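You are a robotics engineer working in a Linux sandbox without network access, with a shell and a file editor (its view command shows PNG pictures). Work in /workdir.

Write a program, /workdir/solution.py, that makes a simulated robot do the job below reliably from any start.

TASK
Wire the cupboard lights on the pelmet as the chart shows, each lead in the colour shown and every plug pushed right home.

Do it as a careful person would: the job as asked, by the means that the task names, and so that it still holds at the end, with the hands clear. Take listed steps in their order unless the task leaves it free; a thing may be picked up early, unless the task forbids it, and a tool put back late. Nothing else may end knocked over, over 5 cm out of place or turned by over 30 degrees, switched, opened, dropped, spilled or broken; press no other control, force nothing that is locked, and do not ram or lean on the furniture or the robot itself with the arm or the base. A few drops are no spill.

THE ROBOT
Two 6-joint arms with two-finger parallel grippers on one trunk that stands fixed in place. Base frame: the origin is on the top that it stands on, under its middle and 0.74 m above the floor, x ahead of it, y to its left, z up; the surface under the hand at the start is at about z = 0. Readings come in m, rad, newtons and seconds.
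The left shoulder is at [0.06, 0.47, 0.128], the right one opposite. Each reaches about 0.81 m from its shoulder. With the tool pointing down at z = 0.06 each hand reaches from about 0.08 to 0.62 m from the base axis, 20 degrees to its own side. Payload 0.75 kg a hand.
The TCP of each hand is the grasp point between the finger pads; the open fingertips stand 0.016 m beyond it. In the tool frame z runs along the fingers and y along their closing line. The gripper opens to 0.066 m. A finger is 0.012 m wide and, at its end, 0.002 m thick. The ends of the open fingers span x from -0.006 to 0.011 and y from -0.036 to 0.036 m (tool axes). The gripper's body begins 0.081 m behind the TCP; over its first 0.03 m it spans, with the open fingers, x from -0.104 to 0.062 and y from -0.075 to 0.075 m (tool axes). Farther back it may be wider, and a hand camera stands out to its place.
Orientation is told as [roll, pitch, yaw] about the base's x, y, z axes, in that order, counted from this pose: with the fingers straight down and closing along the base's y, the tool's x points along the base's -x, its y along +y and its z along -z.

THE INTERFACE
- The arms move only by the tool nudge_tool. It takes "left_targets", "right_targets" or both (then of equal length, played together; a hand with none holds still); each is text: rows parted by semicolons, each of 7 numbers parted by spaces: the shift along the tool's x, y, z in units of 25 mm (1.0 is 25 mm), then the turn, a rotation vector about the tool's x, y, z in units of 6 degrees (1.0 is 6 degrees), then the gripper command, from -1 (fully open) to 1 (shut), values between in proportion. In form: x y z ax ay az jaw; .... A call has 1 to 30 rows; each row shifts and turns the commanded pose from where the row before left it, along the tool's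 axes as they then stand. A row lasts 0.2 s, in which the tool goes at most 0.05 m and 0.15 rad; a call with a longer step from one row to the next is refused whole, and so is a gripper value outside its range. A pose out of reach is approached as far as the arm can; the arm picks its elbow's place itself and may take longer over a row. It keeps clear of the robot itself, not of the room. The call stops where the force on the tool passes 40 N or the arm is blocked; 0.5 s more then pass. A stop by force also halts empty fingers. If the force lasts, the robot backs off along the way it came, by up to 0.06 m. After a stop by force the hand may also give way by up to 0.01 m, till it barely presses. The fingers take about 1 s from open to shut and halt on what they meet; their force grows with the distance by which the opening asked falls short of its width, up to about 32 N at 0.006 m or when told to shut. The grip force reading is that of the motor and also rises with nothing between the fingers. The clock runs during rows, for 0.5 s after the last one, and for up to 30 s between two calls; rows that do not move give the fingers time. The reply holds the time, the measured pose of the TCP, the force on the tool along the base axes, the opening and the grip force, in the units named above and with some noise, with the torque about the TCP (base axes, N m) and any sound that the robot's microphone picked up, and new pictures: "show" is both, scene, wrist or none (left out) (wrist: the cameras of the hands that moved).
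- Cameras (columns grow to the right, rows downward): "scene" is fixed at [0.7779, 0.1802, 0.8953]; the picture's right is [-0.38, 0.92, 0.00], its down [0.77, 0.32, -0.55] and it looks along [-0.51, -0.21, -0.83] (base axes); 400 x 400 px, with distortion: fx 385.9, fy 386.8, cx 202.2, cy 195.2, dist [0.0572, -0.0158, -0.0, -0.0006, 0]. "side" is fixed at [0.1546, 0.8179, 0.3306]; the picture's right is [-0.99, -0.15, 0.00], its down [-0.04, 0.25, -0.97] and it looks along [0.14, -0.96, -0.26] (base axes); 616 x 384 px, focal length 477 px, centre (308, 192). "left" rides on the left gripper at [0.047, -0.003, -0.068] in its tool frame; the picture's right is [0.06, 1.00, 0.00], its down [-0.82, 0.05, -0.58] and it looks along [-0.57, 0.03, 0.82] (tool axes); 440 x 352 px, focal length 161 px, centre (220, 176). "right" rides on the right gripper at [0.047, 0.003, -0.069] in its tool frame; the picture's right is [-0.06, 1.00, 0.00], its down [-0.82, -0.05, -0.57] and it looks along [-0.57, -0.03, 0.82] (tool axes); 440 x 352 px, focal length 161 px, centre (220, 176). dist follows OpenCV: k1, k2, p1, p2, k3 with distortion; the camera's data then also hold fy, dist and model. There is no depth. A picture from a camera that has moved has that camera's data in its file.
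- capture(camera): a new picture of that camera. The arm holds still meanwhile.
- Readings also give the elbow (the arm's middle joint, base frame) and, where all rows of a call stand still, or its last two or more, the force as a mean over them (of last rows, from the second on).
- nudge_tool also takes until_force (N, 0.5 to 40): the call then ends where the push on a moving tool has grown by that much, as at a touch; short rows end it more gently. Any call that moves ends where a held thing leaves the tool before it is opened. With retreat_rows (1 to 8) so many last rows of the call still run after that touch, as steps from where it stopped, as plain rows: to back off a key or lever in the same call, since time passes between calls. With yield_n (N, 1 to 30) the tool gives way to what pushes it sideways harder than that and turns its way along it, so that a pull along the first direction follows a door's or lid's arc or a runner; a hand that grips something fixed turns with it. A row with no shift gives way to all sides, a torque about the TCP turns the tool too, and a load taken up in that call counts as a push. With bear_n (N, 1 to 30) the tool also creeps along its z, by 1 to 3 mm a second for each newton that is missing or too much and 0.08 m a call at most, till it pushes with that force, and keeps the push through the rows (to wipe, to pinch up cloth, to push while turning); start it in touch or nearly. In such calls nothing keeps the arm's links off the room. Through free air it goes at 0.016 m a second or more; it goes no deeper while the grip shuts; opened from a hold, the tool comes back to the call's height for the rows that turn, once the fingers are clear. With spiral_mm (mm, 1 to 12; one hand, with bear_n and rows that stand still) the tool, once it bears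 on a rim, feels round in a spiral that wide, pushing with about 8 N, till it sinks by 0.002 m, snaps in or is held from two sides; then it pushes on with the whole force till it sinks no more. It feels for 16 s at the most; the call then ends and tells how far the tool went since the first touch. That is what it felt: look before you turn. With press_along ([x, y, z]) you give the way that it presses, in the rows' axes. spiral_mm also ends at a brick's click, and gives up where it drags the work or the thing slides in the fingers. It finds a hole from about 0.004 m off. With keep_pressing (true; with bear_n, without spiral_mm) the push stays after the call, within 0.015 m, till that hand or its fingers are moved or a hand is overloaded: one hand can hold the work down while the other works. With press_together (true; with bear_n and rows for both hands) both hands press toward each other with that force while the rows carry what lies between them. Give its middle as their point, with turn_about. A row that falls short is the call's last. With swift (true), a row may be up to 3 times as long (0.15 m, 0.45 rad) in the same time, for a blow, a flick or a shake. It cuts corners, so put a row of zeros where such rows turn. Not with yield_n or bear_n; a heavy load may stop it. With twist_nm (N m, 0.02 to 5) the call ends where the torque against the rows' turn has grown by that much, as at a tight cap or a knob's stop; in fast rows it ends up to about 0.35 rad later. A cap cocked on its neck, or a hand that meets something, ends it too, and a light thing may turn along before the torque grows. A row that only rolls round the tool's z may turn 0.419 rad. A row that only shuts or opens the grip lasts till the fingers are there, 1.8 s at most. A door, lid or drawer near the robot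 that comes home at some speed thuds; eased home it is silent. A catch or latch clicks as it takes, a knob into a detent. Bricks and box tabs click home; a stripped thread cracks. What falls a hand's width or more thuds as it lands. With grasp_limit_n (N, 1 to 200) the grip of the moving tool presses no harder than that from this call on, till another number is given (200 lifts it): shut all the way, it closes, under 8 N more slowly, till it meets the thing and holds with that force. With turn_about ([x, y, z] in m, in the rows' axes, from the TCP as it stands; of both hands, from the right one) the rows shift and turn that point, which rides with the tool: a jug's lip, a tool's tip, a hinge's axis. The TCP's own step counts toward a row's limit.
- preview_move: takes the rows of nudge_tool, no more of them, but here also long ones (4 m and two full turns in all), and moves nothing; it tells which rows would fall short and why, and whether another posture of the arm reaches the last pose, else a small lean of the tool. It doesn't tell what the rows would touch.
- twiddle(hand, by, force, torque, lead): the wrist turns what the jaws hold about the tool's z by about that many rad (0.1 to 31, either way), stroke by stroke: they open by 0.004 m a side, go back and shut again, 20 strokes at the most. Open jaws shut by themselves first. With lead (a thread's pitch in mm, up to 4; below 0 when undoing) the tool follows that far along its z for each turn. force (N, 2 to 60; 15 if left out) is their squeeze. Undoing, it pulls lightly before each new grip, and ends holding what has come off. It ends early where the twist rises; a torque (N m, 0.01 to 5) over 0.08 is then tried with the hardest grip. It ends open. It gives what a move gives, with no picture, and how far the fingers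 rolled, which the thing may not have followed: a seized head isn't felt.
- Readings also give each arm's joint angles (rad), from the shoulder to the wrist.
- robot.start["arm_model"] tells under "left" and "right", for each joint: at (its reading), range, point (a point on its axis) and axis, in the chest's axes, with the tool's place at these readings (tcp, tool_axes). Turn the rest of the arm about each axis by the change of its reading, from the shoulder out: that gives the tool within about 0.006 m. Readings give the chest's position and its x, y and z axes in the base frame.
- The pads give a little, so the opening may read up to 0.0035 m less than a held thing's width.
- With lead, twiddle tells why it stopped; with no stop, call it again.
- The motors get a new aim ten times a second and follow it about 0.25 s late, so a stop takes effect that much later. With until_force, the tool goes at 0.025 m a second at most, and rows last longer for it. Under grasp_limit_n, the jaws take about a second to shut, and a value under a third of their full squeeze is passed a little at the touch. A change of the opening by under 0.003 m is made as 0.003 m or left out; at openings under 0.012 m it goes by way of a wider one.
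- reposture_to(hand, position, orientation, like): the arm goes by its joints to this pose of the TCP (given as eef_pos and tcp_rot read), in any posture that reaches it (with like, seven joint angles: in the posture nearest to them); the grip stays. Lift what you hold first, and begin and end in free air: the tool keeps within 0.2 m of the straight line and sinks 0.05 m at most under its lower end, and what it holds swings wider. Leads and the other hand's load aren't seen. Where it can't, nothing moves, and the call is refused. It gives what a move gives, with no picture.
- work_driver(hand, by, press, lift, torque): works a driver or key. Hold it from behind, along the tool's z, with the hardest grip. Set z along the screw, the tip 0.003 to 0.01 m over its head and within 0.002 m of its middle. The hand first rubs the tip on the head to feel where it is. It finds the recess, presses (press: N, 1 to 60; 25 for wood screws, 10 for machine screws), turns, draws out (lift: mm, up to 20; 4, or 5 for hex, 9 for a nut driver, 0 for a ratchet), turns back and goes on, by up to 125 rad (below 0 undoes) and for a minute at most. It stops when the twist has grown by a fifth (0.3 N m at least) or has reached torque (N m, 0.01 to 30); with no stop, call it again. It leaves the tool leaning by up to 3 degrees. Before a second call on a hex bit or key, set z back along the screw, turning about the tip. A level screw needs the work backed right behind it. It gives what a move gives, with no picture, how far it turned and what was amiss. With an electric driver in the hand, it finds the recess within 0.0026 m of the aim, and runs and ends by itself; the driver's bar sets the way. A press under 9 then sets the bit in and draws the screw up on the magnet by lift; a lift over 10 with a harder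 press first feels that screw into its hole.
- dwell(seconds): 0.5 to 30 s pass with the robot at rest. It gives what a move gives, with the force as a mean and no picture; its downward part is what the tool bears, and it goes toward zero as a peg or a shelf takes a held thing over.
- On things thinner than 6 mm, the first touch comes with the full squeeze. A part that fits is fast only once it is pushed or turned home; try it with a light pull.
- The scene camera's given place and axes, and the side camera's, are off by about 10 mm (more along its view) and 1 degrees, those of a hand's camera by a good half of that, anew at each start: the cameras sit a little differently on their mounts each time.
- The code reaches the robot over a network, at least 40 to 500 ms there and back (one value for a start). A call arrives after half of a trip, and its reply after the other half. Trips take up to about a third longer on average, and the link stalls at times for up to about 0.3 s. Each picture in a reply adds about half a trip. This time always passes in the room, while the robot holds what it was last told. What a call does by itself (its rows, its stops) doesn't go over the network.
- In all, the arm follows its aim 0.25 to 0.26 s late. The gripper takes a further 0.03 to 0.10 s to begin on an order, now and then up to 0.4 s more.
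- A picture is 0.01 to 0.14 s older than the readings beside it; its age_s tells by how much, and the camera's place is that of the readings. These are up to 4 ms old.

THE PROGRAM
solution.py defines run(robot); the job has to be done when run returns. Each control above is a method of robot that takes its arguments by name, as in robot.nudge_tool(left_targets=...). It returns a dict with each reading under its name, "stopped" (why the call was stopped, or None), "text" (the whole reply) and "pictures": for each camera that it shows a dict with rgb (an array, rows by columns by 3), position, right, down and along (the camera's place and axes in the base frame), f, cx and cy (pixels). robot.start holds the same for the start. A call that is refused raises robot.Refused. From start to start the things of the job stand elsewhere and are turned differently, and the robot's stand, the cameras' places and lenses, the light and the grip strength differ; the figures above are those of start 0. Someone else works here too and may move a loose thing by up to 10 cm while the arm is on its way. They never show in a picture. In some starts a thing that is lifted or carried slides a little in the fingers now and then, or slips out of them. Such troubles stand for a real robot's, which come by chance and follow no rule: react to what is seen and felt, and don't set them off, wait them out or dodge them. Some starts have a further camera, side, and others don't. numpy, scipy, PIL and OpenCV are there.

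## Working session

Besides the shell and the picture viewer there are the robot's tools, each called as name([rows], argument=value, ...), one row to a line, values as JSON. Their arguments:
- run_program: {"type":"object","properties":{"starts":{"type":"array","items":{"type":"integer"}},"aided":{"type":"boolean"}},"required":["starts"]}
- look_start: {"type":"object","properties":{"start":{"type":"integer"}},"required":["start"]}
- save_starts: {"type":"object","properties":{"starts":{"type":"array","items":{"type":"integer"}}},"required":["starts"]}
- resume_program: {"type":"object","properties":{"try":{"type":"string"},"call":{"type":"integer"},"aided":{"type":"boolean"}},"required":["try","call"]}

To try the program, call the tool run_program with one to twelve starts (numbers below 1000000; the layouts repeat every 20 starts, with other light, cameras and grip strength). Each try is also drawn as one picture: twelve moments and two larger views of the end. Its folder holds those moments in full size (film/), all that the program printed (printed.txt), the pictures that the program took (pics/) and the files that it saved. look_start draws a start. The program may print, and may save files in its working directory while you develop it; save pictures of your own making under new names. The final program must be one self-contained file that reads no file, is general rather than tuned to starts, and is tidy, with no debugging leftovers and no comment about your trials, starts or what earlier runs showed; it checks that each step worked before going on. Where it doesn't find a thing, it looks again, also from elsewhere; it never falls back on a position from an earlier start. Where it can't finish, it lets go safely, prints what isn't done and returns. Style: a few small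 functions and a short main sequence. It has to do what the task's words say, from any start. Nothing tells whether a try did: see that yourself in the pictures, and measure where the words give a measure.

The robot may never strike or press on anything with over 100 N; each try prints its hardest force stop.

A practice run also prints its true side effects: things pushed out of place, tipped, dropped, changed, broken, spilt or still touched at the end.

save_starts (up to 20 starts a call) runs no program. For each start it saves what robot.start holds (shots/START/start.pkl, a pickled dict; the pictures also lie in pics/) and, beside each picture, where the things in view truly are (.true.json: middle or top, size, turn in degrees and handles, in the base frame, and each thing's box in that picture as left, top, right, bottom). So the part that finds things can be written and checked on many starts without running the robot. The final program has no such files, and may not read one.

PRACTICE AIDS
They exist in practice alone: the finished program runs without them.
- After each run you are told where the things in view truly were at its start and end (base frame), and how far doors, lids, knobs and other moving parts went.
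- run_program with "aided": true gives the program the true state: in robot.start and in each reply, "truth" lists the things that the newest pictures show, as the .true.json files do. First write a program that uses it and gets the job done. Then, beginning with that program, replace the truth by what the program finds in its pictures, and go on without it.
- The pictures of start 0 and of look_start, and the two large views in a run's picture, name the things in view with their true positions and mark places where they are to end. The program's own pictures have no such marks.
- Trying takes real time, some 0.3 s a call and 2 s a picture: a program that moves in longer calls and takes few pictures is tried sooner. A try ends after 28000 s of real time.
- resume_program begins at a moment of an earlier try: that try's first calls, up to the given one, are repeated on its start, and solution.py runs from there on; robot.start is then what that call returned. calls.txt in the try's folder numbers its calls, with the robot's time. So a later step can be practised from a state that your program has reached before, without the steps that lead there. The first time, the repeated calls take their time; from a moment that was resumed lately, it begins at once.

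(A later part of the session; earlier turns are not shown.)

```bash
cd /workdir && cat src/a_base.py src/c_map.py
```

```text
"""Wire the cupboard lights on the pelmet as the chart shows.

The hand cameras find the row of sockets, which also tells the arms' own errors, and map the leads
on the table. Then plug after plug is picked, sighted against its socket and pushed home, in the
order that keeps wired cables off the loose plugs. At the end the sockets are looked over.
"""
import contextlib
import functools
import itertools

import cv2
import numpy as np
from scipy import ndimage, optimize
from scipy.spatial.transform import Rotation

MM = 0.001
DEG = np.pi / 180

# Sockets along the pelmet from its middle (left is positive) and their height over the table.
SOCKET_Y = MM * np.array([312, 246, 210, 144, 81, 45, -6, -42, -78, -114, -165, -201, -264, -345])
SOCKET_Z = 34 * MM
# The chart: colour and the two sockets of each lead, the sockets counted from the left.
CHART = [("red", 0, 1), ("blue", 3, 4), ("red", 2, 6), ("white", 5, 7), ("white", 8, 10), ("blue", 11, 12),
         ("white", 9, 13)]
COLOUR = {socket: colour for colour, *pair in CHART for socket in pair}
PARTNER = {socket: sum(pair) - socket for _, *pair in CHART for socket in pair}

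# A plug's frame is in the middle of its body, with x along the pin.
BODY = MM * np.array([13, 6.5, 6.5])
PIN = {"red": 10 * MM, "blue": 14 * MM, "white": 14 * MM}
TAIL = 23 * MM
CABLE = 0.385

# Corners of a shape round a finger, in the tool frame with y from the pad.
FINGER = MM * np.array([[10, -1.5, 17], [-3, -1.5, 17], [-45, -1.5, -70], [-45, 50, -70], [35, 50, -60],
                        [25, 45, -25]])


def frame(shift=(0, 0, 0), turn=(0, 0, 0)):
    """A 4 x 4 pose from a shift and a rotation vector."""
    pose = np.eye(4)
    pose[:3, :3] = cv2.Rodrigues(np.array(turn, float))[0]
    pose[:3, 3] = shift
    return pose


def hand(place, yaw=0.0, pitch=0.0, roll=0.0):
    """A tool pose; the pitch leans the fingers forward from straight down."""
    return frame(place, (0, 0, yaw)) @ frame(turn=(roll, 0, 0)) @ frame(turn=(0, np.pi - pitch, 0))


def raised(pose, height):
    return frame((0, 0, height)) @ pose


def turn_of(pose):
    return Rotation.from_matrix(pose[:3, :3]).as_rotvec()


def apply(pose, points):
    return np.asarray(points, float) @ pose[:3, :3].T + pose[:3, 3]


def sample(image, places):
    """Values of an image at (column, row) places, interpolated; NaN outside."""
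    flat = np.reshape(places, (-1, 2)).astype(np.float32)
    padded = np.resize(flat, (len(flat) // 1024 + 1, 1024, 2))
    values = cv2.remap(image, padded, None, cv2.INTER_LINEAR, borderValue=[np.nan] * 3)
    values = values.reshape(-1, *image.shape[2:])[:len(flat)]
    return values.reshape(np.shape(places)[:-1] + image.shape[2:])


def peaks(score, size, least):
    """Index rows of the local maxima of an array, the highest first."""
    found = np.argwhere((score == ndimage.maximum_filter(score, size)) & (score > least))
    return found[np.argsort(-score[tuple(found.T)])]


def slope(function, x, step=1e-5):
    """Value and Jacobian of a vector function."""
    value = function(x)
    return value, np.array([(function(x + d) - value) / step for d in step * np.eye(len(x))]).T


def lying(spot):
    """The pose of a plug on the table at (x, y, heading)."""
    return frame((spot[0], spot[1], BODY[2]), (0, 0, spot[2]))


def seat(pelmet, socket, roll=0.0):
    """The pose of a plug that is home in a socket."""
    return pelmet @ frame((-BODY[0], SOCKET_Y[socket], SOCKET_Z), (roll, 0, 0))


# The hand on a plug, in the plug's frame, and the jaws' opening before and after.
GRIP = hand((-2.5 * MM, 0, 15.5 * MM), pitch=20 * DEG)
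AJAR = 27 * MM


class Chain:
    """The kinematics of one arm."""
    JOINTS = [0, 1, 3, 4, 5, 6]

    def __init__(self, start, side):
        model, chest = start["arm_model"][side], np.array(start["chest position"])
        self.home = np.array(model["at"])[self.JOINTS]
        self.limits = np.array(model["range"])[self.JOINTS]
        self.points = np.array(model["point"])[self.JOINTS] + chest
        self.axes = np.array(model["axis"])[self.JOINTS]
        self.axes /= np.linalg.norm(self.axes, axis=1, keepdims=True)
        axes = Rotation.from_matrix(np.array(model["tool_axes"]).T)
        self.tool = frame(model["tcp"] + chest, axes.as_rotvec())

    def forward(self, q):
        """The tool's pose and its Jacobian (shift, turn) at joint angles q."""
        pose, points, axes = np.eye(4), [], []
        for point, axis, angle in zip(self.points, self.axes, q - self.home):
            points.append(apply(pose, point))
            axes.append(pose[:3, :3] @ axis)
            link = frame(point, axis * angle)
            link[:3, 3] -= link[:3, :3] @ point
            pose = pose @ link
        pose = pose @ self.tool
        return pose, np.vstack([np.cross(axes, pose[:3, 3] - points).T, np.transpose(axes)])

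    def pose(self, q):
        return self.forward(q)[0]

    def inverse(self, goal, q):
        """Joint angles near q that give the pose, or None."""
        for _ in range(40):
            pose, jacobian = self.forward(q)
            error = np.r_[goal[:3, 3] - pose[:3, 3], turn_of(goal @ np.linalg.inv(pose))]
            if abs(error).max() < 1e-5:
                return q
            step = np.linalg.solve(jacobian.T @ jacobian + 1e-5 * np.eye(6), jacobian.T @ error)
            q = q + step * min(1, 0.4 / abs(step).max())
        return None


class View:
    """A hand camera's picture, with the camera's pose in the base frame."""

    def __init__(self, picture, pose, hand=None, opening=0.066):
        self.rgb = picture["rgb"].astype(np.float32)
        self.focal, self.centre = picture["f"], np.array([picture["cx"], picture["cy"]]) - 0.5
        self.pose, self.hand, self.opening, self.worth = pose, hand, opening, 1.0

    def project(self, points, pose=None):
        local = apply(np.linalg.inv(self.pose if pose is None else pose), points)
        return self.centre + self.focal * local[..., :2] / np.maximum(local[..., 2:], 5 * MM)

    def colours(self, points):
        return sample(self.rgb, self.project(points))

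    def clear(self, shapes):
        """An image that is 1 where the fingers and these convex shapes leave the view free."""
        fingers = [apply(self.hand, (FINGER + [0, self.opening / 2, 0]) * [1, side, 1]) for side in (1, -1)]
        free = np.ones(self.rgb.shape[:2], np.float32)
        for corners in fingers + shapes:
            cv2.fillConvexPoly(free, cv2.convexHull(self.project(corners).astype(np.int32)), 0)
        return free


def tints(change):
    """How red, blue and white a change of log colour is."""
    r, g, b = np.moveaxis(change, -1, 0)
    red, blue = r - (g + b) / 2, b - r
    white = np.minimum(r, g) - 1.5 * np.maximum(red, 0) - 1.5 * np.maximum(blue - 0.3, 0)
    blue = blue - 0.6 * np.clip(r, 0, 1) - 0.6 * np.maximum(b - g - 0.6, 0)
    return {"red": np.tanh(1.2 * red), "blue": np.tanh(0.9 * blue), "white": np.tanh(2.2 * white)}


def direction(angle):
    return np.stack([np.cos(angle), np.sin(angle)], -1)


class TableMap:
    """The table in front of the pelmet from above: for each colour, where it stands out.

    A spot on it is a row that begins with x, y and a heading.
    """
    CELL = 1.25 * MM
    CORNER = np.array([0.0, -0.62])
    LEVEL = 5 * MM

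    def __init__(self, views, pelmet, plugged):
        corners = (BODY + 2 * MM) * list(itertools.product((-1, 1), repeat=3))
        shapes = [apply(seat(pelmet, socket), corners) for socket in plugged]
        xs, ys = np.arange(0, 0.53, self.CELL), np.arange(0, 1.24, self.CELL)
        self.places = np.stack(np.broadcast_arrays(xs[None], ys[:, None]), -1) + self.CORNER
        points = np.dstack([self.places, np.full(self.places.shape[:2], self.LEVEL)])
        before = apply(np.linalg.inv(pelmet), points)[..., 0] < -6 * MM
        total, weights = 0, 1e-18
        self.rgb = 0  #D
        for view in views:
            pixels = view.project(points)
            seen = (sample(view.clear(shapes), pixels) > 0.99) & before
            light = np.log(np.nan_to_num(sample(view.rgb, pixels)) + 8)
            light = light[tuple(ndimage.distance_transform_edt(~seen, return_distances=False, return_indices=True))]
            coarse = cv2.medianBlur(cv2.convertScaleAbs(light[::2, ::2], alpha=45), 23)
            ground = cv2.GaussianBlur(cv2.resize(coarse, light.shape[1::-1]) / 45, (0, 0), 4)
            weight = np.minimum(ndimage.distance_transform_edt(seen) / 12, 1) ** 4
            weight *= (0.25 / np.linalg.norm(points - view.pose[:3, 3], axis=-1)) ** 20
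            weight *= view.worth / np.exp(4 * (ground.mean(-1) - np.median(np.log(view.rgb + 8))))
            total, weights = total + weight[..., None] * (light - ground), weights + weight
            self.rgb = self.rgb + weight[..., None] * np.exp(light)  #D
        self.rgb = self.rgb / weights[..., None]  #D
        self.seen = np.float32(weights > 1e-10)
        self.tint = {name: cv2.GaussianBlur(np.float32(tint) * self.seen, (0, 0), 0.8).clip(0)
                     for name, tint in tints(total / weights[..., None]).items()}
        self.clutter = np.max([*self.tint.values()], 0)

    def probe(self, image, spots, alongs=(0,), acrosses=(0,)):
        """Values (spot, across, along) of an image on a grid, given in mm, that lies at each spot."""
        spots = np.atleast_2d(spots)[:, None, None]
        offsets = np.reshape(alongs, (-1, 1)) * direction(spots[..., 2])
        offsets = offsets + np.reshape(acrosses, (-1, 1, 1)) * direction(spots[..., 2] + np.pi / 2)
        return np.nan_to_num(sample(image, (spots[..., :2] + MM * offsets - self.CORNER) / self.CELL))

    def plugs(self, colour, headings=np.arange(-180, 180, 6) * DEG):
        """The likely plugs of a colour, as spots with a score, the best first."""
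        tint = self.tint[colour]
        centres = self.places[cv2.GaussianBlur(tint, (0, 0), 3) > 0.15]
        centres = centres[(centres[:, 0] > 0.11) & (abs(centres[:, 1]) < 0.54)]
        best = np.c_[centres, np.zeros((len(centres), 2))]
        for angle in headings:
            spots = np.c_[centres, np.full(len(centres), angle)]
            own, body = (self.probe(image, spots, [-9, -3, 3, 9], [-4.2, 4.2]) for image in (tint, self.clutter))
            least = (0.75 * body + 0.25 * own).min((1, 2))
            tail = self.probe(tint, spots, [-19, -24, -30, -36]).mean((1, 2))
            ahead = self.probe(tint, spots, [33, 39]).min((1, 2))
            score = 0.5 * least + 0.4 * own.mean((1, 2)) + 0.4 * np.minimum(tail, least) - 0.25 * ahead
            for grid in (([-8, 0, 8], [-13, 13]), ([20, 25], [-5, 5]), ([-22, -28], [-7.5, 7.5])):
                beside = self.probe(tint, spots, *grid).mean(2)
                score -= 0.3 * beside.min(1) + 0.15 * beside.mean(1)
            score /= 0.5 + 0.5 * own.max((1, 2))
            best = np.where(np.c_[score > best[:, 3]], np.c_[spots, score], best)
        found = []
        for plug in sorted(best[best[:, 3] > 0.2], key=lambda plug: -plug[3]):
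            if all(np.linalg.norm(plug[:2] - other[:2]) > 17 * MM for other in found):
                found.append(plug)
        return found[:12]

    def cover(self, plug, span):
        """How clearly a cable runs past a plug, at most so many mm from its middle, and on ahead of it."""
        lines = [np.r_[plug[:2] + side * MM * direction(plug[2] + np.pi / 2), plug[2] + turn * DEG]
                 for side in range(-span, span + 1) for turn in range(-48, 49, 4)]
        alongs = np.arange(-25, 46, 2.5)
        hidden = self.probe(self.seen, lines, alongs)[:, 0] < 0.9
        least = np.maximum(self.probe(self.clutter, lines, alongs, [-1.5, 0, 1.5]).max(1), hidden).min(1)
        return np.max(least * (hidden[:, -8:].sum(1) < 6))

    def rival(self, colour, spots):
        """How clearly something else lies beside or on a cable of this colour at each spot."""
        alongs = np.arange(-9, 10, 3)
        beside = self.probe(self.clutter, spots, alongs, [-18, -15, -12, -9, -6.5, 6.5, 9, 12, 15, 18])
        foreign = self.probe(self.clutter - self.tint[colour], spots, alongs, [-4, 0, 4])
        return np.hstack([beside, foreign]).clip(0.15).mean(2).max(1)

    def centred(self, colour, spot):
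        """A spot, shifted sideways onto the cable of this colour."""
        shifts = np.arange(-12, 13) * MM
        spots = spot + shifts[:, None] * np.r_[direction(spot[2] + np.pi / 2), 0]
        tint = self.probe(self.tint[colour], spots, np.arange(-9, 10, 3)).mean((1, 2))
        return spots[np.argmax(tint - 500 * shifts ** 2)]

    def room(self, near):
        """A spot close to a place, and no farther forward, where a plug can lie with room for the fingers."""
        clutter = cv2.blur(np.maximum(self.clutter, 1 - self.seen).clip(0.15), (50, 34))
        cost = clutter + 10 * np.sum((self.places - near) ** 2, -1) + (self.places[..., 0] > near[0])
        return np.r_[self.places.reshape(-1, 2)[cost.argmin()], 0]

    def follow(self, colour, plug):
        """Follow the cable from a plug. Returns its likeliest trail and where it may end, as spots with a merit."""
        step, turns = 4 * MM, np.arange(-16, 17, 4) * DEG
        trails = np.array([[[*(plug[:2] - TAIL * direction(plug[2])), plug[2] + turn, 0]] for turn in turns])
        ends = []
        for count in range(1, round(CABLE / step) + 10):
            parents, bend = np.repeat(np.arange(len(trails)), len(turns)), np.tile(turns, len(trails))
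            beam = trails[parents, -1]
            beam[:, 2] += bend
            beam[:, :2] -= step * direction(beam[:, 2])
            right, middle, left = self.probe(self.tint[colour], beam, [0], [-6, 0, 6])[..., 0].T
            unseen = 1 - self.probe(self.seen, beam).ravel()
            beam[:, 3] += np.tanh(5 * (middle - np.minimum(left, right))) + 0.3 * unseen - 6 * bend ** 2
            order = np.argsort(-beam[:, 3])
            cells = np.round(beam[order, :3] / [2.5 * MM, 2.5 * MM, 10 * DEG]) @ [1e6, 1e3, 1]
            kept = order[np.sort(np.unique(cells, return_index=True)[1])[:700]]
            trails = np.concatenate([trails[parents[kept]], beam[kept, None]], 1)
            if count * step > CABLE - 0.04:
                ends.append(np.c_[beam[kept, :3], beam[kept, 3] / count - 0.3 * ((count * step - CABLE) / 0.04) ** 2])
        return trails[0], np.vstack(ends)


def link(ends, plug, slack):
    """How well a followed cable arrives at a plug, from 0 to about 1."""
    off = np.linalg.norm(ends[:, :2] - plug[:2] + TAIL * direction(plug[2]), axis=1)
    return max(0, np.max(ends[:, 3] - 0.2 * (off / slack) ** 2 - (1 + np.cos(ends[:, 2] - plug[2]))))
```

```bash
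cd /workdir && cat src/f_plan.py src/e_arm.py
```

```text
def close(a, b, radius):
    return 1 / (1 + np.sum((a[:2] - b[:2]) ** 2) / radius ** 2)


def side_by_side(a, b):
    """How much two plugs lie as those of a lead that was laid out in a U."""
    along, across = (a[:2] - b[:2]) @ direction((a[2] + b[2]) / 2 + np.array([0, np.pi / 2])).T
    return np.exp(-(along / 0.02) ** 2 - ((abs(across) - 0.06) / 0.025) ** 2 + 10 * (np.cos(a[2] - b[2]) - 1))


def identify(table, colour, seats, free, known, misses):
    """Which plug of a colour on the table goes into which free socket, as {socket: spot}.

    The two plugs of a lead are told by the cable between them and by where they were known to be.
    Spots where a plug was sought in vain (misses) count for less.
    """
    entries = [sockets for shade, *sockets in CHART if shade == colour and free & set(sockets)]
    if not entries:
        return {}
    plugs = [plug for plug in table.plugs(colour) if plug[3] > 0.3]
    plugs += [np.r_[known[socket][:3], 0.2] for socket in free & set(known) & set(np.ravel(entries))
              if all(close(known[socket], plug, 0.02) < 0.5 for plug in plugs)]
    pairs = [(known[socket], known[PARTNER[socket]]) for socket in np.ravel(entries)
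             if {socket, PARTNER[socket]} <= free & set(known)]
    trails, ends = zip(*[table.follow(colour, plug) for plug in plugs]) if plugs else ((), ())

    def worth(choice):
        total = 0
        for socket, k in choice.items():
            total += min(plugs[k][3], trails[k][20, 3] / 20) - 0.3 - 3 * (plugs[k][1] - seats[socket][1]) ** 2
            total -= 0.5 * sum(close(plugs[k], miss, 0.02) for miss in misses)
        if len(choice) == 1:
            memory = close(plugs[k], known[socket], 0.025) if socket in known else 0
            return total + link(ends[k], seats[PARTNER[socket]], 25 * MM) + 0.5 * memory
        i, k = choice.values()
        links = link(ends[i], plugs[k], 8 * MM) + link(ends[k], plugs[i], 8 * MM)
        memory = max((close(plugs[i], a, 0.025) + close(plugs[k], b, 0.025) for a, b in pairs), default=0)
        return total + links + 0.5 * (memory + side_by_side(plugs[i], plugs[k]))

    beam = [(0, {})]
    for entry in entries:
        loose = [socket for socket in entry if socket in free]
        choices = [dict(zip(loose, picks)) for picks in itertools.permutations(range(len(plugs)), len(loose))]
        options = [(worth(choice), choice) for choice in choices]
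        beam += [(total + gain, {**chosen, **choice}) for total, chosen in beam for gain, choice in options
                 if gain > 0.3 * len(choice) and not set(choice.values()) & set(chosen.values())]
        beam = sorted(beam, key=lambda state: -state[0])[:300]
    dev_note(colour, " ".join("%.0f,%.0f:%.2f/%.2f" % (p[0] / MM, p[1] / MM, p[3], t[20, 3] / 20) for p, t in zip(plugs, trails)), [(round(float(w), 2), c) for w, c in beam[:2]])  #D
    return {socket: plugs[k] for socket, k in beam[0][1].items()}


def drape(a, b):
    """Points on the course that a lead is likely to take between its plugs at two spots."""
    t = np.linspace(0, 1, 40)[:, None]
    out_a, out_b = direction(a[2]), direction(b[2])
    chord = (1 - t) ** 2 * (1 + 2 * t) * (a[:2] + BODY[0] * out_a) + t ** 2 * (3 - 2 * t) * (b[:2] + BODY[0] * out_b)
    courses = chord - np.arange(0.15, 1.05, 0.03)[:, None, None] * t * (1 - t) * ((1 - t) * out_a + t * out_b)
    lengths = np.linalg.norm(np.diff(courses, axis=1), axis=2).sum(1)
    return courses[np.argmin(abs(lengths - CABLE - 0.07))]


class Order:
    """Foresees where the cables of wired plugs will come to lie on the plugs that are still loose."""

    def __init__(self, seats, known):
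        self.seats = seats
        self.spots = np.array([known.get(socket, seats[socket] - [0.1, 0, 0])[:3] for socket in range(14)])
        self.lead, self.costs = functools.cache(self.lead), functools.cache(self.costs)

    def lead(self, a, b, loose):
        """How much the lead between two sockets is in the way at each plug while these of its ends are loose."""
        course = drape(*(self.spots[end] if end in loose else self.seats[end] for end in (a, b)))
        risk = 0
        for behind, weight in ((0, 1), (0.03, 0.3)):
            places = self.spots[:, :2] - behind * direction(self.spots[:, 2])
            gaps = np.linalg.norm(places[:, None] - course, axis=2)
            gaps[a, :20] = gaps[b, 20:] = 1
            risk += weight * np.exp(-(gaps.min(1) / 0.023) ** 2)
        return risk * (len(loose) < 2)

    def risks(self, free):
        return sum(self.lead(a, b, frozenset(free & {a, b})) for _, a, b in CHART)

    def costs(self, free):
        """For each free socket, the least sum of risks till the end if its plug goes in next."""
        risks = self.risks(free)
        return {socket: risks[socket] + min(self.costs(free - {socket}).values(), default=0) for socket in free}


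def cramped(pelmet, spot):
    """Whether fingers that come down at a spot would meet the pelmet."""
    pose = np.linalg.inv(pelmet) @ lying(spot)
    return -pose[0, 3] < 0.015 + 0.03 * abs(pose[1, 0]) + 0.035 * max(-pose[0, 0], 0)


def elbow(arm, pose):
    """How far the elbow is bent at a pose; 0 if the arm can't come down on it."""
    try:
        return min(arm.solve(raised(pose, height))[2] for height in (0, 0.10 - pose[2, 3]))
    except Setback:
        return 0


def reach(arms, pelmet, plug, socket):
    """The arm that best takes the plug to the socket, and how far it rolls the plug there (None if it can't)."""
    options = []
    for arm in arms:
        taking = elbow(arm, lying(plug) @ GRIP)
        if taking > 0.3:
            options.append((0.1 * taking, arm, None))
            for roll in np.arange(0, 36, 5) * DEG * -arm.outward:
                bent = min(taking + 0.4, elbow(arm, seat(pelmet, socket, roll) @ GRIP))
                if bent > 0.5:
                    options.append((1 + min(bent, 0.85) + 0.05 * bent - 0.6 * abs(roll), arm, roll))
    return max(options, default=(0, None, None), key=lambda option: option[0])[1:]


class Setback(Exception):
    """A step didn't work."""


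@contextlib.contextmanager
def attempt():
    """Go on after the block if a step in it doesn't work."""
    try:
        yield
    except Setback as setback:
        dev_note("SETBACK", setback)  #D
        print("Setback:", setback)  #F


class Arm:
    """One arm, moved to true poses: its joints' offsets and friction are made up for."""
    STIFFNESS = np.array([50, 300, 330, 100, 140, 10])
    SAG = 0.001 * np.array([0, -12, -7, 0, 0, 0])
    NOTICEABLE = 0.001 * np.array([0.4, 0.4, 0.6, 3, 2, 5])

    def __init__(self, robot, side):
        self.robot, self.side, self.calibration = robot, side, Calibration()
        self.chain = Chain(robot.start, side)
        self.outward, self.slot = (1, 3) if side == "left" else (-1, 15)
        self.read(robot.start)
        picture = robot.start["pictures"][side]
        axes = Rotation.from_matrix(np.transpose([picture["right"], picture["down"], picture["along"]]))
        self.mount = np.linalg.inv(self.chain.pose(self.q)) @ frame(picture["position"], axes.as_rotvec())
        self.aim, self.opening, self.held, self.bias = self.q, 0.066, None, np.zeros(3)
        self.sounds = set()
        # The aim must lie this far beyond a joint to move it: sag + friction, or sag - friction.
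        self.sag, self.friction = self.SAG, 0.001 * np.array([3, 10, 6, 4, 4, 3])

    def read(self, reply):
        turn = Rotation.from_euler("xyz", reply[self.side + "_tcp_rot"]).as_rotvec()
        pose = frame(reply[self.side + "_eef_pos"], turn) @ hand((0, 0, 0))
        rough = np.array(reply[self.side + "_joint angles"])[Chain.JOINTS]
        exact = self.chain.inverse(pose, rough)
        self.q, self.width = rough if exact is None else exact, reply[self.side + "_width"]
        return reply

    def offsets(self):
        return self.calibration.mean[self.slot:self.slot + 6] + self.calibration.play

    def pose(self):
        return self.chain.pose(self.q + self.offsets())

    def solve(self, pose, near=None):
        """Joint readings at which the tool truly has this pose."""
        q = self.chain.inverse(pose, self.chain.home if near is None else near + self.offsets())
        if q is None or min(*q - self.chain.limits[:, 0], *self.chain.limits[:, 1] - q) < 0.05:
            raise Setback("out of reach")
        return q - self.offsets()

    def shoot(self):
        """The arm, its joint angles and its camera's picture."""
        reply = self.send([self.aim], show="wrist")
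        return self, self.q, reply["pictures"][self.side]

    def look(self, free):
        """A View from the hand's camera, placed by the free sockets that it shows."""
        view = self.calibration.update(*self.shoot(), free)[0]
        view.hand, view.opening = self.pose(), self.width
        dev_view(self, view, [])  #D
        return view

    def send(self, aims, **options):
        """Play rows that lead through these joint aims."""
        for first in range(0, len(aims), 30):
            rows = []
            for before, aim in zip([self.aim, *aims[first:]], aims[first:first + 30]):
                step = np.linalg.inv(self.chain.pose(before)) @ self.chain.pose(aim)
                row = *step[:3, 3] / 0.025, *turn_of(step) / (6 * DEG), 1 - self.opening / 0.033
                rows.append(" ".join(f"{value:.5f}" for value in row))
            reply = self.call(self.robot.nudge_tool, aim, **{self.side + "_targets": "; ".join(rows)}, **options)
        return reply

    def call(self, control, aim, **arguments):
        """Use a control of the robot that leaves the joints with this aim, unless it is stopped."""
        try:
            reply = self.read(control(**arguments))
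        except self.robot.Refused as refusal:
            raise Setback(refusal) from None
        # Far from its aim without any force: the robot has dropped that aim.
        lag = np.linalg.norm((self.chain.pose(aim) - self.chain.pose(self.q))[:3, 3])
        slack = lag > 0.04 and np.linalg.norm(reply[self.side + "_force"]) < 8
        if slack: dev_note("NOTE slack", lag)  #D
        self.aim = self.q + self.sag if reply["stopped"] or slack else aim
        dev_move(self, reply)  #D
        self.sounds |= {sound for sound in ("snap", "pop") if sound in reply["text"]}
        if reply["stopped"]:
            raise Setback(reply["stopped"])
        return reply

    def reposture(self, pose):
        """Go to a pose by the joints, which also fixes the robot's aim at a known place."""
        aim = self.chain.inverse(pose, self.chain.home)
        angles = Rotation.from_matrix((pose @ hand((0, 0, 0)))[:3, :3]).as_euler("xyz")
        self.call(self.robot.reposture_to, aim, hand=self.side, position=pose[:3, 3].tolist(),
                  orientation=angles.tolist(), like=np.insert(aim, 2, 0).tolist())

    def follow(self, path, learn=True):
        """Move along joint angles that begin at the present ones, and learn how far the joints trail."""
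        moving = np.ptp(path, axis=0) > self.NOTICEABLE
        ways = np.sign(np.diff(path, axis=0))
        aims = np.where(moving, path[1:] + self.sag + ways * self.friction, self.aim)
        self.send([*aims, aims[-1]])
        missing = np.clip(path[-1] - self.q, -0.006, 0.006) * moving * learn
        self.sag = np.clip(self.sag + 0.5 * missing, self.SAG - 0.014, self.SAG + 0.014)
        self.friction = np.maximum(self.friction + 0.1 * ways[-1] * missing, 0)

    def move(self, goal, pace=1.0):
        """Move the tool on a straight line, easing in and out."""
        start, path = self.pose(), [self.q]
        shift, turn = goal[:3, 3] - start[:3, 3], turn_of(goal @ np.linalg.inv(start))
        count = 2 + int(max(np.linalg.norm(shift) / 0.025, np.linalg.norm(turn) / 0.075) / pace)
        for part in (1 - np.cos(np.linspace(0, np.pi, count + 1)[1:])) / 2:
            pose = frame(start[:3, 3] + part * shift, part * turn) @ frame(turn=turn_of(start))
            path.append(self.solve(pose, path[-1]))
        self.follow(np.array(path))

    def travel(self, goal, height=0.10):
        """Go to a pose by way of a height that clears the boxes and the plugs in them."""
        if self.pose()[2, 3] < height - 0.01:
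            self.move(raised(self.pose(), height - self.pose()[2, 3]))
        if goal[2, 3] < height - 0.01:
            self.move(raised(goal, height - goal[2, 3]))
        self.move(goal, 1.0 if goal[2, 3] >= height - 0.01 else 0.5)

    def lever(self, point):
        """How a point of the tool moves with the joints."""
        return slope(lambda q: apply(self.chain.pose(q + self.offsets()), point), self.q)[1]

    def creep(self, point, place, learn=True):
        """Bring a point of the tool slowly to a place near by, with the three big joints alone."""
        shift = place - apply(self.pose(), point)
        step = np.r_[np.linalg.solve(self.lever(point)[:, :3], shift), 0, 0, 0]
        self.follow(np.linspace(self.q, self.q + step, 3 + int(np.linalg.norm(shift) / (2 * MM))), learn)

    def grip(self, opening):
        self.opening = opening
        self.send([self.aim] * 2)

    def relax(self):
        """Take the push off the joints."""
        self.send(list(np.linspace(self.aim, self.q + self.sag, 5)[1:]))

    def press(self, pose, point, way, force):
        """Hold a pose and push a point of the tool along a way, rocking a little against jamming."""
        lever, push = self.lever(point), force * way
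        # The soft waist bears only so much; the other joints make up for it.
        most = 0.059 * self.STIFFNESS[0] / np.linalg.norm(lever[:, 0])
        excess = lever[:, 0] @ push - np.clip(lever[:, 0] @ push, -most, most)
        aside = lever[:, 0] - (lever[:, 0] @ way) * way
        push = push - excess * aside / (aside @ aside)
        ways = np.tanh(2 * np.linalg.solve(self.chain.forward(self.q)[1], np.r_[way, 0, 0, 0]))
        aim = self.solve(pose, self.q) + self.sag + ways * self.friction + push @ lever / self.STIFFNESS
        rock = 0.15 * force * lever[2] / self.STIFFNESS
        self.send([*np.linspace(self.aim, aim, 4)[1:], aim + rock, aim - rock, aim])
```

```bash
cd /workdir && python sm.py 024_start60 | cut -c1-250; ls runs/024_start60 runs/024_start60/film; cat mp.py
```

```text
== 024_start60
 <CAL [493,498,501,506] [ 0.461 -0.05 -0.005]>
48 w(393,-159,0)>8r0 E3.3,-1,-2 P26:15! R1.0,-0.4,-1.2 [73 force on the to] F15
86 w(389,-214,-6)>10r0 E3.7,-0,-0 P22:14! R0.8,-0.6,-0.7 [108 force on the to] F14
121 b(352,-261,-30)>11r0 s0.40 E3.9,-0,-0 P22:14! R0.9,-0.8,-0.4 [143 force on the to] F14
156 b(330,-311,-30)>12r0 s0.43 E0.1,1,-1 P7:1 E2.6,-1,-1 P26:13! R-0.2,-0.9,0.3 F14
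200 w(417,-362,-18)>9r0 E4.2,0,-2 P17:14! R0.9,-0.3,-1.3 [221 force on the to] F15
234 w(390,-402,-48)>13r0 [237 isn't there]
249 w(390,-402,-48)>13r0 [252 isn't there] <264 missing [13]>
282 w(348,-65,6)>7r0 E0.1,1,-1 P7:-0 E1.6,1,-0 P17:14! R0.8,-0.5,-0.8 [311 force on the to] F15
324 w(349,-7,18)>5r5 L2,4,5 E3.0,0,-0 P22:14! R0.0,-0.0,-0.1 [349 force on the to] F14
362 r(381,71,18)>6r0 L1,2,2 E3.1,-0,1 P13:10! R0.4,-0.2,0.5 [388 force on the to] F10
401 b(362,172,-18)>4l0 E1.6,-2,-1 P17:14! R0.6,-0.4,-0.7 [423 force on the to] F15
436 r(365,126,36)>2l0 E3.6,-1,-0 P17:10! R0.5,-0.7,-0.5 [457 force on the to] F10
470 b(389,234,12)>3l0 E2.6,-0,-1 P26:14! R1.0,-0.9,-1.4 [494 force on the to] F15
507 r(369,143,30)>1l0 c0.49 k1.22 <523 tow 251,121,250,150,15> w2.6
544 r(310,334,42)>0l0 E3.1,0,0 P22:10! R0.4,-0.2,-0.4 [566 force on the to] F10
579 r(245,118,-66)>1l0 E3.4,-0,-0 P17:9! R-0.2,-0.6,-0.4 [601 force on the to] F11 [614 no further plug]
runs/024_start60:
calls.txt
film
film.png
log.pkl
map048.jpg
map086.jpg
map121.jpg
map156.jpg
map200.jpg
map234.jpg
map249.jpg
map264.jpg
map282.jpg
map324.jpg
map362.jpg
map401.jpg
map436.jpg
map470.jpg
map507.jpg
map544.jpg
map579.jpg
map614.jpg
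notes.txt
pics
printed.txt
solution.py

runs/024_start60/film:
00_0s.png
01_38s.png
02_80s.png
03_148s.png
04_216s.png
05_310s.png
06_441s.png
07_637s.png
08_829s.png
09_1025s.png
10_1202s.png
11_1397s.png
from mont import *
import glob
ims=[]
for a in sys.argv[1:]:
    run,call,*y=a.split(':'); fs=sorted(glob.glob(f'runs/{run}/map*.jpg'),key=lambda f:int(f.split('map')[1][:-4]))
    f=[f for f in fs if int(f.split('map')[1][:-4])<=int(call)][-1]
    im=cv2.imread(f)[...,::-1]
    if y: c=int((620-int(y[0]))/1.25); im=up(im[40:370,max(c-150,0):max(c-150,0)+300],1.3)
    else: im=im[40:370,90:-90]
    im=np.ascontiguousarray(im); cv2.putText(im,a,(3,14),0,0.5,(255,255,0),1); ims.append(im)
save(grid(ims,3 if y else 1),'a')
```

```bash
cd /workdir && grep -n "white\|missing" runs/024_start60/notes.txt | cut -c1-330 | head -70
```

```text
4:48 white 351,-66:0.99/0.98 345,-12:0.87/0.98 392,-159:0.87/0.97 389,-215:0.73/0.97 419,-364:0.67/0.89 402,519:0.54/0.24 420,519:0.52/0.35 322,516:0.39/0.38 398,-416:0.37/0.60 [(8.97, {5: 1, 7: 0, 8: 2, 10: 3, 9: 4, 13: 8}), (8.94, {5: 0, 7: 1, 8: 2, 10: 3, 9: 4, 13: 8})]
7:STEP white [ 0.393 -0.159  0.     0.871] 8 right 0.0
32:86 white 344,-10:1.01/0.99 349,-66:0.98/0.99 418,-362:0.91/0.98 389,-214:0.83/0.95 399,-416:0.75/0.94 402,519:0.54/0.27 420,519:0.52/0.35 322,516:0.39/0.38 [(10.94, {5: 0, 7: 1, 10: 3, 9: 2, 13: 4}), (10.91, {5: 1, 7: 0, 10: 3, 9: 2, 13: 4})]
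35:STEP white [ 0.389 -0.214 -0.105  0.832] 10 right 0.0
57:121 white 344,-9:1.02/0.99 349,-65:0.99/0.99 418,-362:0.87/0.97 398,-415:0.67/0.91 402,519:0.54/0.27 420,519:0.52/0.35 322,516:0.39/0.38 332,-209:0.30/0.92 [(8.81, {5: 0, 7: 1, 9: 2, 13: 3}), (8.78, {5: 1, 7: 0, 9: 2, 13: 3})]
82:156 white 344,-9:1.09/0.99 349,-65:1.03/0.99 418,-362:0.78/0.95 399,-415:0.55/0.84 402,519:0.54/0.27 420,519:0.52/0.35 322,516:0.39/0.38 [(8.53, {5: 0, 7: 1, 9: 2, 13: 3}), (8.5, {5: 1, 7: 0, 9: 2, 13: 3})]
108:200 white 346,-9:0.91/0.99 349,-65:0.90/0.97 418,-362:0.84/0.97 398,-415:0.65/0.91 402,519:0.54/0.27 420,519:0.52/0.35 322,516:0.39/0.38 329,-210:0.38/0.68 [(8.57, {5: 0, 7: 1, 9: 2, 13: 3}), (8.54, {5: 1, 7: 0, 9: 2, 13: 3})]
111:STEP white [ 0.417 -0.362 -0.314  0.84 ] 9 right 0.0
132:234 white 342,-10:1.04/0.99 349,-65:0.99/0.98 402,519:0.54/0.27 390,-402:0.54/0.92 420,519:0.52/0.35 322,516:0.39/0.38 298,-206:0.39/0.98 [(6.25, {5: 0, 7: 1, 13: 3}), (6.22, {5: 1, 7: 0, 13: 3})]
135:STEP white [ 0.39  -0.402 -0.838  0.536] 13 right 0.0
139:249 white 344,-10:1.07/0.99 349,-65:1.03/0.99 390,-402:0.75/0.98 402,519:0.54/0.27 420,519:0.52/0.35 295,-207:0.45/0.97 322,516:0.39/0.38 [(5.65, {5: 0, 7: 1, 13: 2}), (5.62, {5: 1, 7: 0, 13: 2})]
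142:STEP white [ 0.39  -0.402 -0.838  0.754] 13 right 0.0
146:264 white 352,-65:0.73/0.97 346,-9:0.62/0.96 391,-402:0.55/0.92 402,519:0.54/0.27 420,519:0.52/0.35 322,516:0.39/0.38 299,-206:0.37/0.92 [(4.08, {5: 1, 7: 0}), (4.05, {5: 0, 7: 1})]
147:264 NOTE missing [13]
150:282 white 348,-65:1.00/0.98 341,-12:0.86/0.99 390,-402:0.83/0.98 410,523:0.63/0.44 325,516:0.50/0.21 295,-207:0.40/0.97 432,528:0.36/0.44 262,-269:0.31/0.97 [(4.98, {5: 1, 7: 0, 13: 2}), (4.95, {5: 0, 7: 1, 13: 2})]
153:STEP white [ 0.348 -0.065  0.105  1.004] 7 right 0.0
177:324 white 349,-7:0.70/0.97 410,523:0.63/0.44 391,-402:0.59/0.94 325,516:0.50/0.21 299,-206:0.37/0.94 432,528:0.36/0.44 [(2.44, {5: 0, 13: 2}), (1.77, {5: 0})]
180:STEP white [ 0.349 -0.007  0.314  0.699] 5 right 5.0
204:362 white 410,523:0.63/0.44 390,-402:0.59/0.95 325,516:0.50/0.21 298,-206:0.37/0.96 432,528:0.36/0.44 [(0.68, {13: 1}), (0.0, {})]
233:401 white 410,523:0.63/0.44 325,516:0.50/0.21 390,-401:0.50/0.91 298,-206:0.37/0.97 432,528:0.36/0.44 431,-88:0.32/0.99 [(0.59, {13: 2}), (0.58, {13: 5})]
258:436 white 412,521:0.57/0.29 390,-401:0.50/0.91 321,518:0.39/0.33 298,-206:0.37/0.60 301,-19:0.31/0.96 [(0.44, {13: 1}), (0.0, {})]
282:470 white 402,520:0.56/0.25 420,519:0.53/0.29 390,-401:0.50/0.91 321,518:0.40/0.28 298,-206:0.37/0.59 [(0.46, {13: 2}), (0.0, {})]
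308:507 white 411,521:0.57/0.37 390,-401:0.50/0.91 320,518:0.41/0.13 298,-206:0.37/0.59 [(0.44, {13: 1}), (0.0, {})]
327:544 white 409,520:0.55/0.27 390,-401:0.50/0.91 325,515:0.38/0.31 424,529:0.37/0.12 298,-206:0.37/0.41 [(0.52, {13: 4}), (0.45, {13: 1})]
351:579 white 411,521:0.56/0.27 390,-401:0.50/0.91 325,514:0.39/0.28 298,-206:0.37/0.60 [(0.46, {13: 3}), (0.0, {})]
374:614 white 402,518:0.54/0.26 390,-401:0.50/0.91 420,519:0.49/0.35 324,514:0.38/0.28 298,-206:0.37/0.57 [(1.03, {13: 4}), (0.0, {})]
```

```bash
cd /workdir && sed -n 374,400p runs/024_start60/notes.txt | cut -c1-300; python mp.py 024_start60:48:-350 024_start60:234:-350 024_start60:614:-350; cp v/a.png v/b.png; cat cv.py; python cv.py 024_start60:236 024_start60:251
```

```text
614 white 402,518:0.54/0.26 390,-401:0.50/0.91 420,519:0.49/0.35 324,514:0.38/0.28 298,-206:0.37/0.57 [(1.03, {13: 4}), (0.0, {})]
614 plan 1.12
614 plan 1.12
614 plan 1.12
614 SETBACK no further plug can be found and reached
from hov import *
ims=[]
for a in sys.argv[1:]:
    run,c=a.split(':'); L=log(run); e=[e for e in L if e['kind']=='view' and e['call']<=int(c)][-1]
    im=np.ascontiguousarray(flip(up(e['rgb'][60:330,110:330],1.3))); cv2.putText(im,'%s:%d'%(run[4:],e['call']),(3,14),0,0.5,(255,255,0),1); ims.append(im)
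save(grid(ims,4),'a')
```

View /workdir/v/b.png

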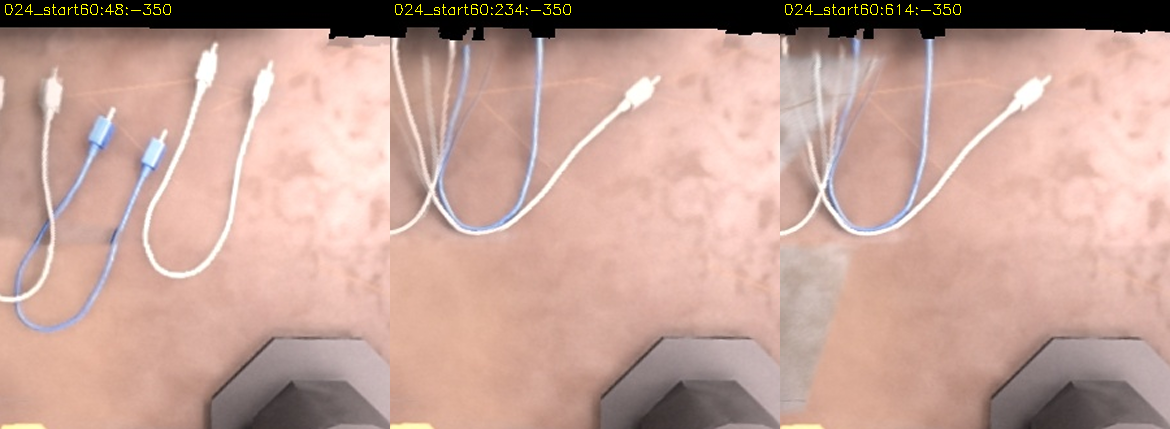

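View /workdir/v/a.png

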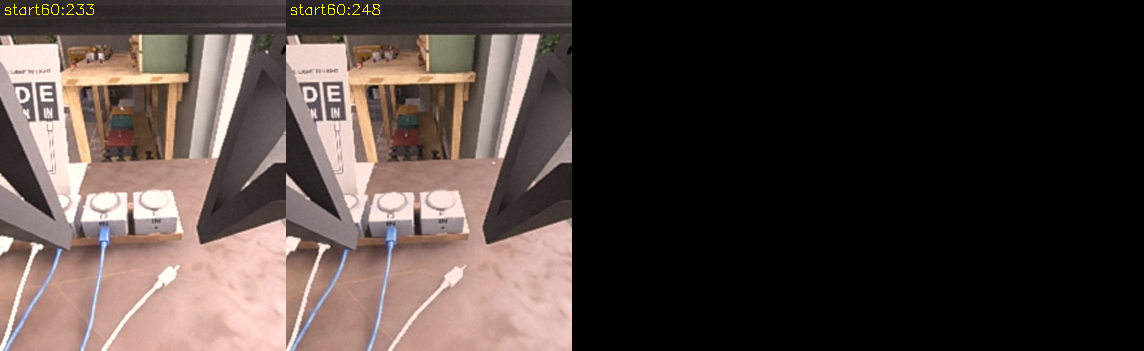

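```bash
cd /workdir && cat hov.py; cat src/z_dev.py; python cv.py 024_start60:237 024_start60:252
```

```text
from vw import *
import re,time
def nums(s): return [float(x) for x in re.findall(r'-?\d+\.?\d*(?:e-?\d+)?',s)]
def steps(run):
    out=[]; free=set(range(14))
    for l in open(f'runs/{run}/notes.txt'):
        w=l.split()
        if len(w)<2: continue
        if w[0]=='STEP': n=nums(l); cur=dict(colour=w[1],plug=np.array(n[:4]),socket=int(n[4]),free=set(free),side=w[-2],set=''); out.append(cur)
        elif w[1]=='fit' and w[2]=='table': cur['call']=int(w[0]); cur['T']=float(w[3])
        elif w[1]=='relaxed': free.discard(cur['socket'])
        elif w[1]=='SETBACK': cur['set']=' '.join(w[2:])[:25]
    return out
def pel(m): return frame((m[0],m[1],0),(0,0,m[2]))
if __name__=='__main__':
  R=[]
  for run in sys.argv[1:]:
    L=log(run)
    for s in steps(run):
        if 'call' not in s: continue
        e=[e for e in L if e['kind']=='view' and e['call']==s['call']][0]
        T=TableMap([mkview(e)],pel(e['mean']),set(range(14))-s['free'])
        P=[p for p in T.plugs(s['colour']) if np.linalg.norm(p[:2]-s['plug'][:2])<0.02]
        p=P[0] if P else np.r_[s['plug'][:3],0]
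        im=crop(L,s['call'],2,40,55,False).copy(); c=T.crowding(p)
        cv2.putText(im,'%s s%.2f c%.2f'%(run[9:],p[3],c),(3,212),0,0.42,(255,255,0),1)
        d=(p[:2]-s['plug'][:2])@direction(np.array([p[2],p[2]+np.pi/2])).T
        R.append((c,p[3],im,d,p[2]-s['plug'][2],s['T']))
  pickle.dump(R,open('hov.pkl','wb'))


import pickle, time, traceback
np.set_printoptions(suppress=True, precision=3, linewidth=250, legacy="1.25")
ADVERSE, DROP = 0, 0
DEV = dict(notes=open("notes.txt", "w"), log=[], calls=0, t=0.0, truth=None)


def dev_note(*a):
    print(DEV["calls"], *a, file=DEV["notes"], flush=True)


def dev_view(arm, view, found):
    DEV["log"].append(dict(kind="view", call=DEV["calls"], side=arm.side, q=arm.q, pose=view.pose, hand=view.hand, opening=view.opening, found=found, rgb=view.rgb.astype(np.uint8), f=view.focal, centre=view.centre, mean=arm.calibration.mean, play=arm.calibration.play, truth=DEV["truth"]))


def dev_shot(arm, q, picture):
    DEV["log"].append(dict(kind="shot", call=DEV["calls"], side=arm.side, q=q, mount=arm.mount, picture={k: picture[k] for k in ("rgb", "f", "cx", "cy")}, mean=arm.calibration.mean, cov=arm.calibration.cov))


def dev_drop(arm):
    if np.random.rand() < DROP:
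        dev_note("NOTE test release")
        arm.grip(AJAR)
        arm.move(raised(arm.pose(), 0.03))
        arm.grip(0)


def dev_move(arm, reply):
    DEV["log"].append(dict(kind="move", call=DEV["calls"], side=arm.side, q=arm.q, aim=arm.aim, sag=arm.sag.copy(), friction=arm.friction.copy(), force=reply[arm.side + "_force"], width=arm.width, t=reply["time_s"], pose=arm.pose()))
    extra = [l for l in reply["text"].split("\n") if not l.startswith(("left", "right", "chest", "time", "stops so far"))]
    if extra or reply["stopped"]:
        dev_note("   >>", reply["stopped"], extra)


def dev_truth(pose):
    T = [t for t in DEV["truth"] or [] if "plug" in t["name"]]
    if T:
        t = min(T, key=lambda t: np.linalg.norm(t["centre"] - pose[:3, 3]))
        return t["name"], t["centre"], t["yaw"], t["tilt"]


def dev_fit(view, pose, prior, strength, spread):
    tag = "table" if spread[0] > 2.8 * MM else "hand"
    d = np.linalg.inv(prior) @ pose
    DEV["log"].append(dict(kind="fit", call=DEV["calls"], tag=tag, pose=pose, prior=prior, strength=strength))
    dev_note("fit", tag, "%.2f" % strength, (d[:3, 3] / MM).round(1), (turn_of(d) / DEG).round(1), "at", pose[:3, 3], dev_truth(pose) or "")


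def dev_look(arm):
    if DEV["truth"] is not None:
        arm.send([arm.aim], show="wrist")
        dev_note("truth", dev_truth(arm.pose()))


def dev_map(table):
    im = table.rgb.clip(0, 255).astype(np.uint8).transpose(1, 0, 2)[::-1, ::-1, ::-1]
    cv2.imwrite("map%03d.jpg" % DEV["calls"], im)


class DevRobot:
    def __init__(self, robot):
        self.robot, self.start, self.Refused = robot, robot.start, robot.Refused

    def __getattr__(self, name):
        def call(**k):
            reply = getattr(self.robot, name)(**k)
            DEV["calls"] += 1
            DEV["t"] = reply.get("time_s", DEV["t"])
            if reply.get("pictures"):
                DEV["truth"] = reply.get("truth")
            return reply
        return call


job = run


def run(robot):
    began = time.time()
    try:
        job(DevRobot(robot))
    except Exception:
        print(traceback.format_exc()[-700:])
    print("calls", DEV["calls"], "robot s", round(DEV["t"]), "real s", round(time.time() - began))
    pickle.dump(DEV["log"], open("log.pkl", "wb"))
```

View /workdir/v/a.png

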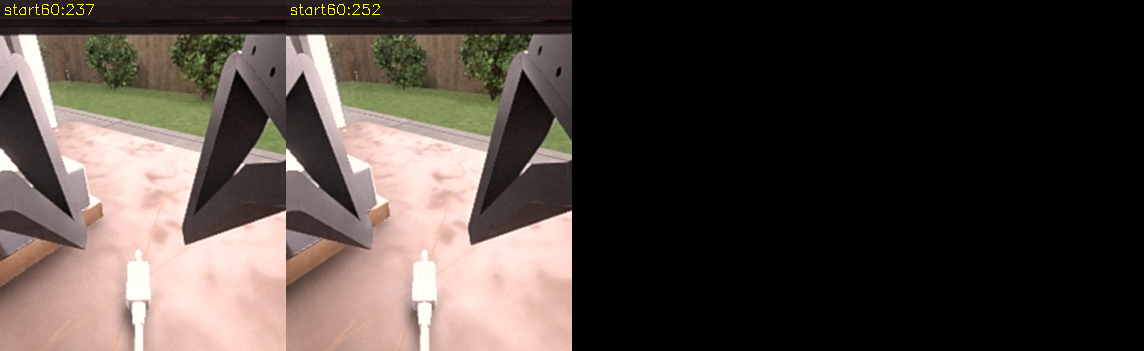

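```bash
cd /workdir && python sm.py 024_start79 | cut -c1-250 | tail -12; python mp.py 024_start79:500:-300 024_start79:651:-300 024_start79:800:-300; cp v/a.png v/b.png; python cv.py 024_start79:503 024_start79:514 024_start79:654 024_start79:667; awk '$1>=648 && $1<=676' runs/024_start79/notes.txt | cut -c1-260 | grep -v "^[0-9]* \(red\|blue\)"
```

```text
357 r(274,177,0)>1l0 c0.50 k0.86 <373 tow 177,192,130,182,24> w1.7
394 r(131,186,-60)>1l0 s0.43 c0.24 E2.4,-1,-1 P22:11! R2.1,-0.5,-2.2 [416 arm was blocked] F10
429 b(177,-268,24)>12r0 E3.3,0,-1 P22:16! R2.7,-0.9,-1.9 F16
466 b(247,-212,-6)>11r0 E3.5,-0,-1 P17:15! R2.0,-1.0,-1.9 [487 force on the to] F15
500 w(209,-300,-36)>9r0 c0.25 <514 tow 147,-263,131,-292,18> w2.0 pop <INSPECT [0,0,0,0,0,0,0,0,0,6,0,0,4,2] free [9,13]>
581 b(321,-265,-30)>12r0 E3.2,0,-0 P22:14! R1.4,-1.1,-0.8 [603 force on the to] F15
616 w(136,-281,6)>9r0 c0.20 E3.5,1,-1 P22:15! R2.2,-0.5,-2.0 [638 force on the to] F15
651 w(181,-365,-78)>13r0 L7,10,6 L4,8,5 L4,7,4 [660 fingers' way] <667 tow 173,-330,139,-339,17> L5,7,7 L5,8,6 L4,9,6 [673 fingers' way]
686 w(181,-365,-78)>13r0 L5,9,9 L5,8,7 L5,9,9 [695 fingers' way] <701 tow 169,-315,135,-324,15> L3,9,11 L4,9,11 L4,10,11 [707 fingers' way]
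719 w(181,-364,-78)>13r0 L4,6,6 L2,7,5 L2,6,4 [728 fingers' way] <735 tow 165,-299,131,-311,15> L2,6,5 L3,6,6 L3,4,6 [741 fingers' way]
754 w(181,-364,-78)>13r0 L4,5,5 L3,3,5 L3,5,5 [763 fingers' way] <770 tow 160,-284,126,-299,19> L2,5,6 L2,5,6 L3,5,6 [776 fingers' way]
789 w(181,-364,-78)>13r0 E2.8,0,0 P31:14! R2.1,-0.9,-0.9 F14 <INSPECT [0,0,0,0,0,0,0,0,0,0,0,0,0,0] free []>
651 white 181,-365:0.99/0.98 154,-264:0.38/0.96 234,54:0.37/0.92 [(2.09, {13: 0}), (0.0, {})]
651 plan 0.00
651 
654 fit table 1.17 [-3.6  1.1 -0. ] [-0.  -0.2  1.2] at [ 0.181 -0.364  0.006] 
654 hover 0.735883355140686 0.08748916
656    err [ 7.316 10.144  6.056]
656 NOTE landed [ 7.316 10.144  6.056]
658    err [4.188 7.952 5.081]
658 NOTE landed [4.188 7.952 5.081]
660    err [3.788 6.725 3.883]
660 NOTE landed [3.788 6.725 3.883]
660 SETBACK something is in the fingers' way
667 NOTE tow [ 173. -330.] [ 139. -339.] [16.698]
669    err [5.355 6.524 6.643]
669 NOTE landed [5.355 6.524 6.643]
671    err [5.133 8.25  5.838]
671 NOTE landed [5.133 8.25  5.838]
673    err [4.186 9.065 6.22 ]
673 NOTE landed [4.186 9.065 6.22 ]
673 SETBACK something is in the fingers' way
```

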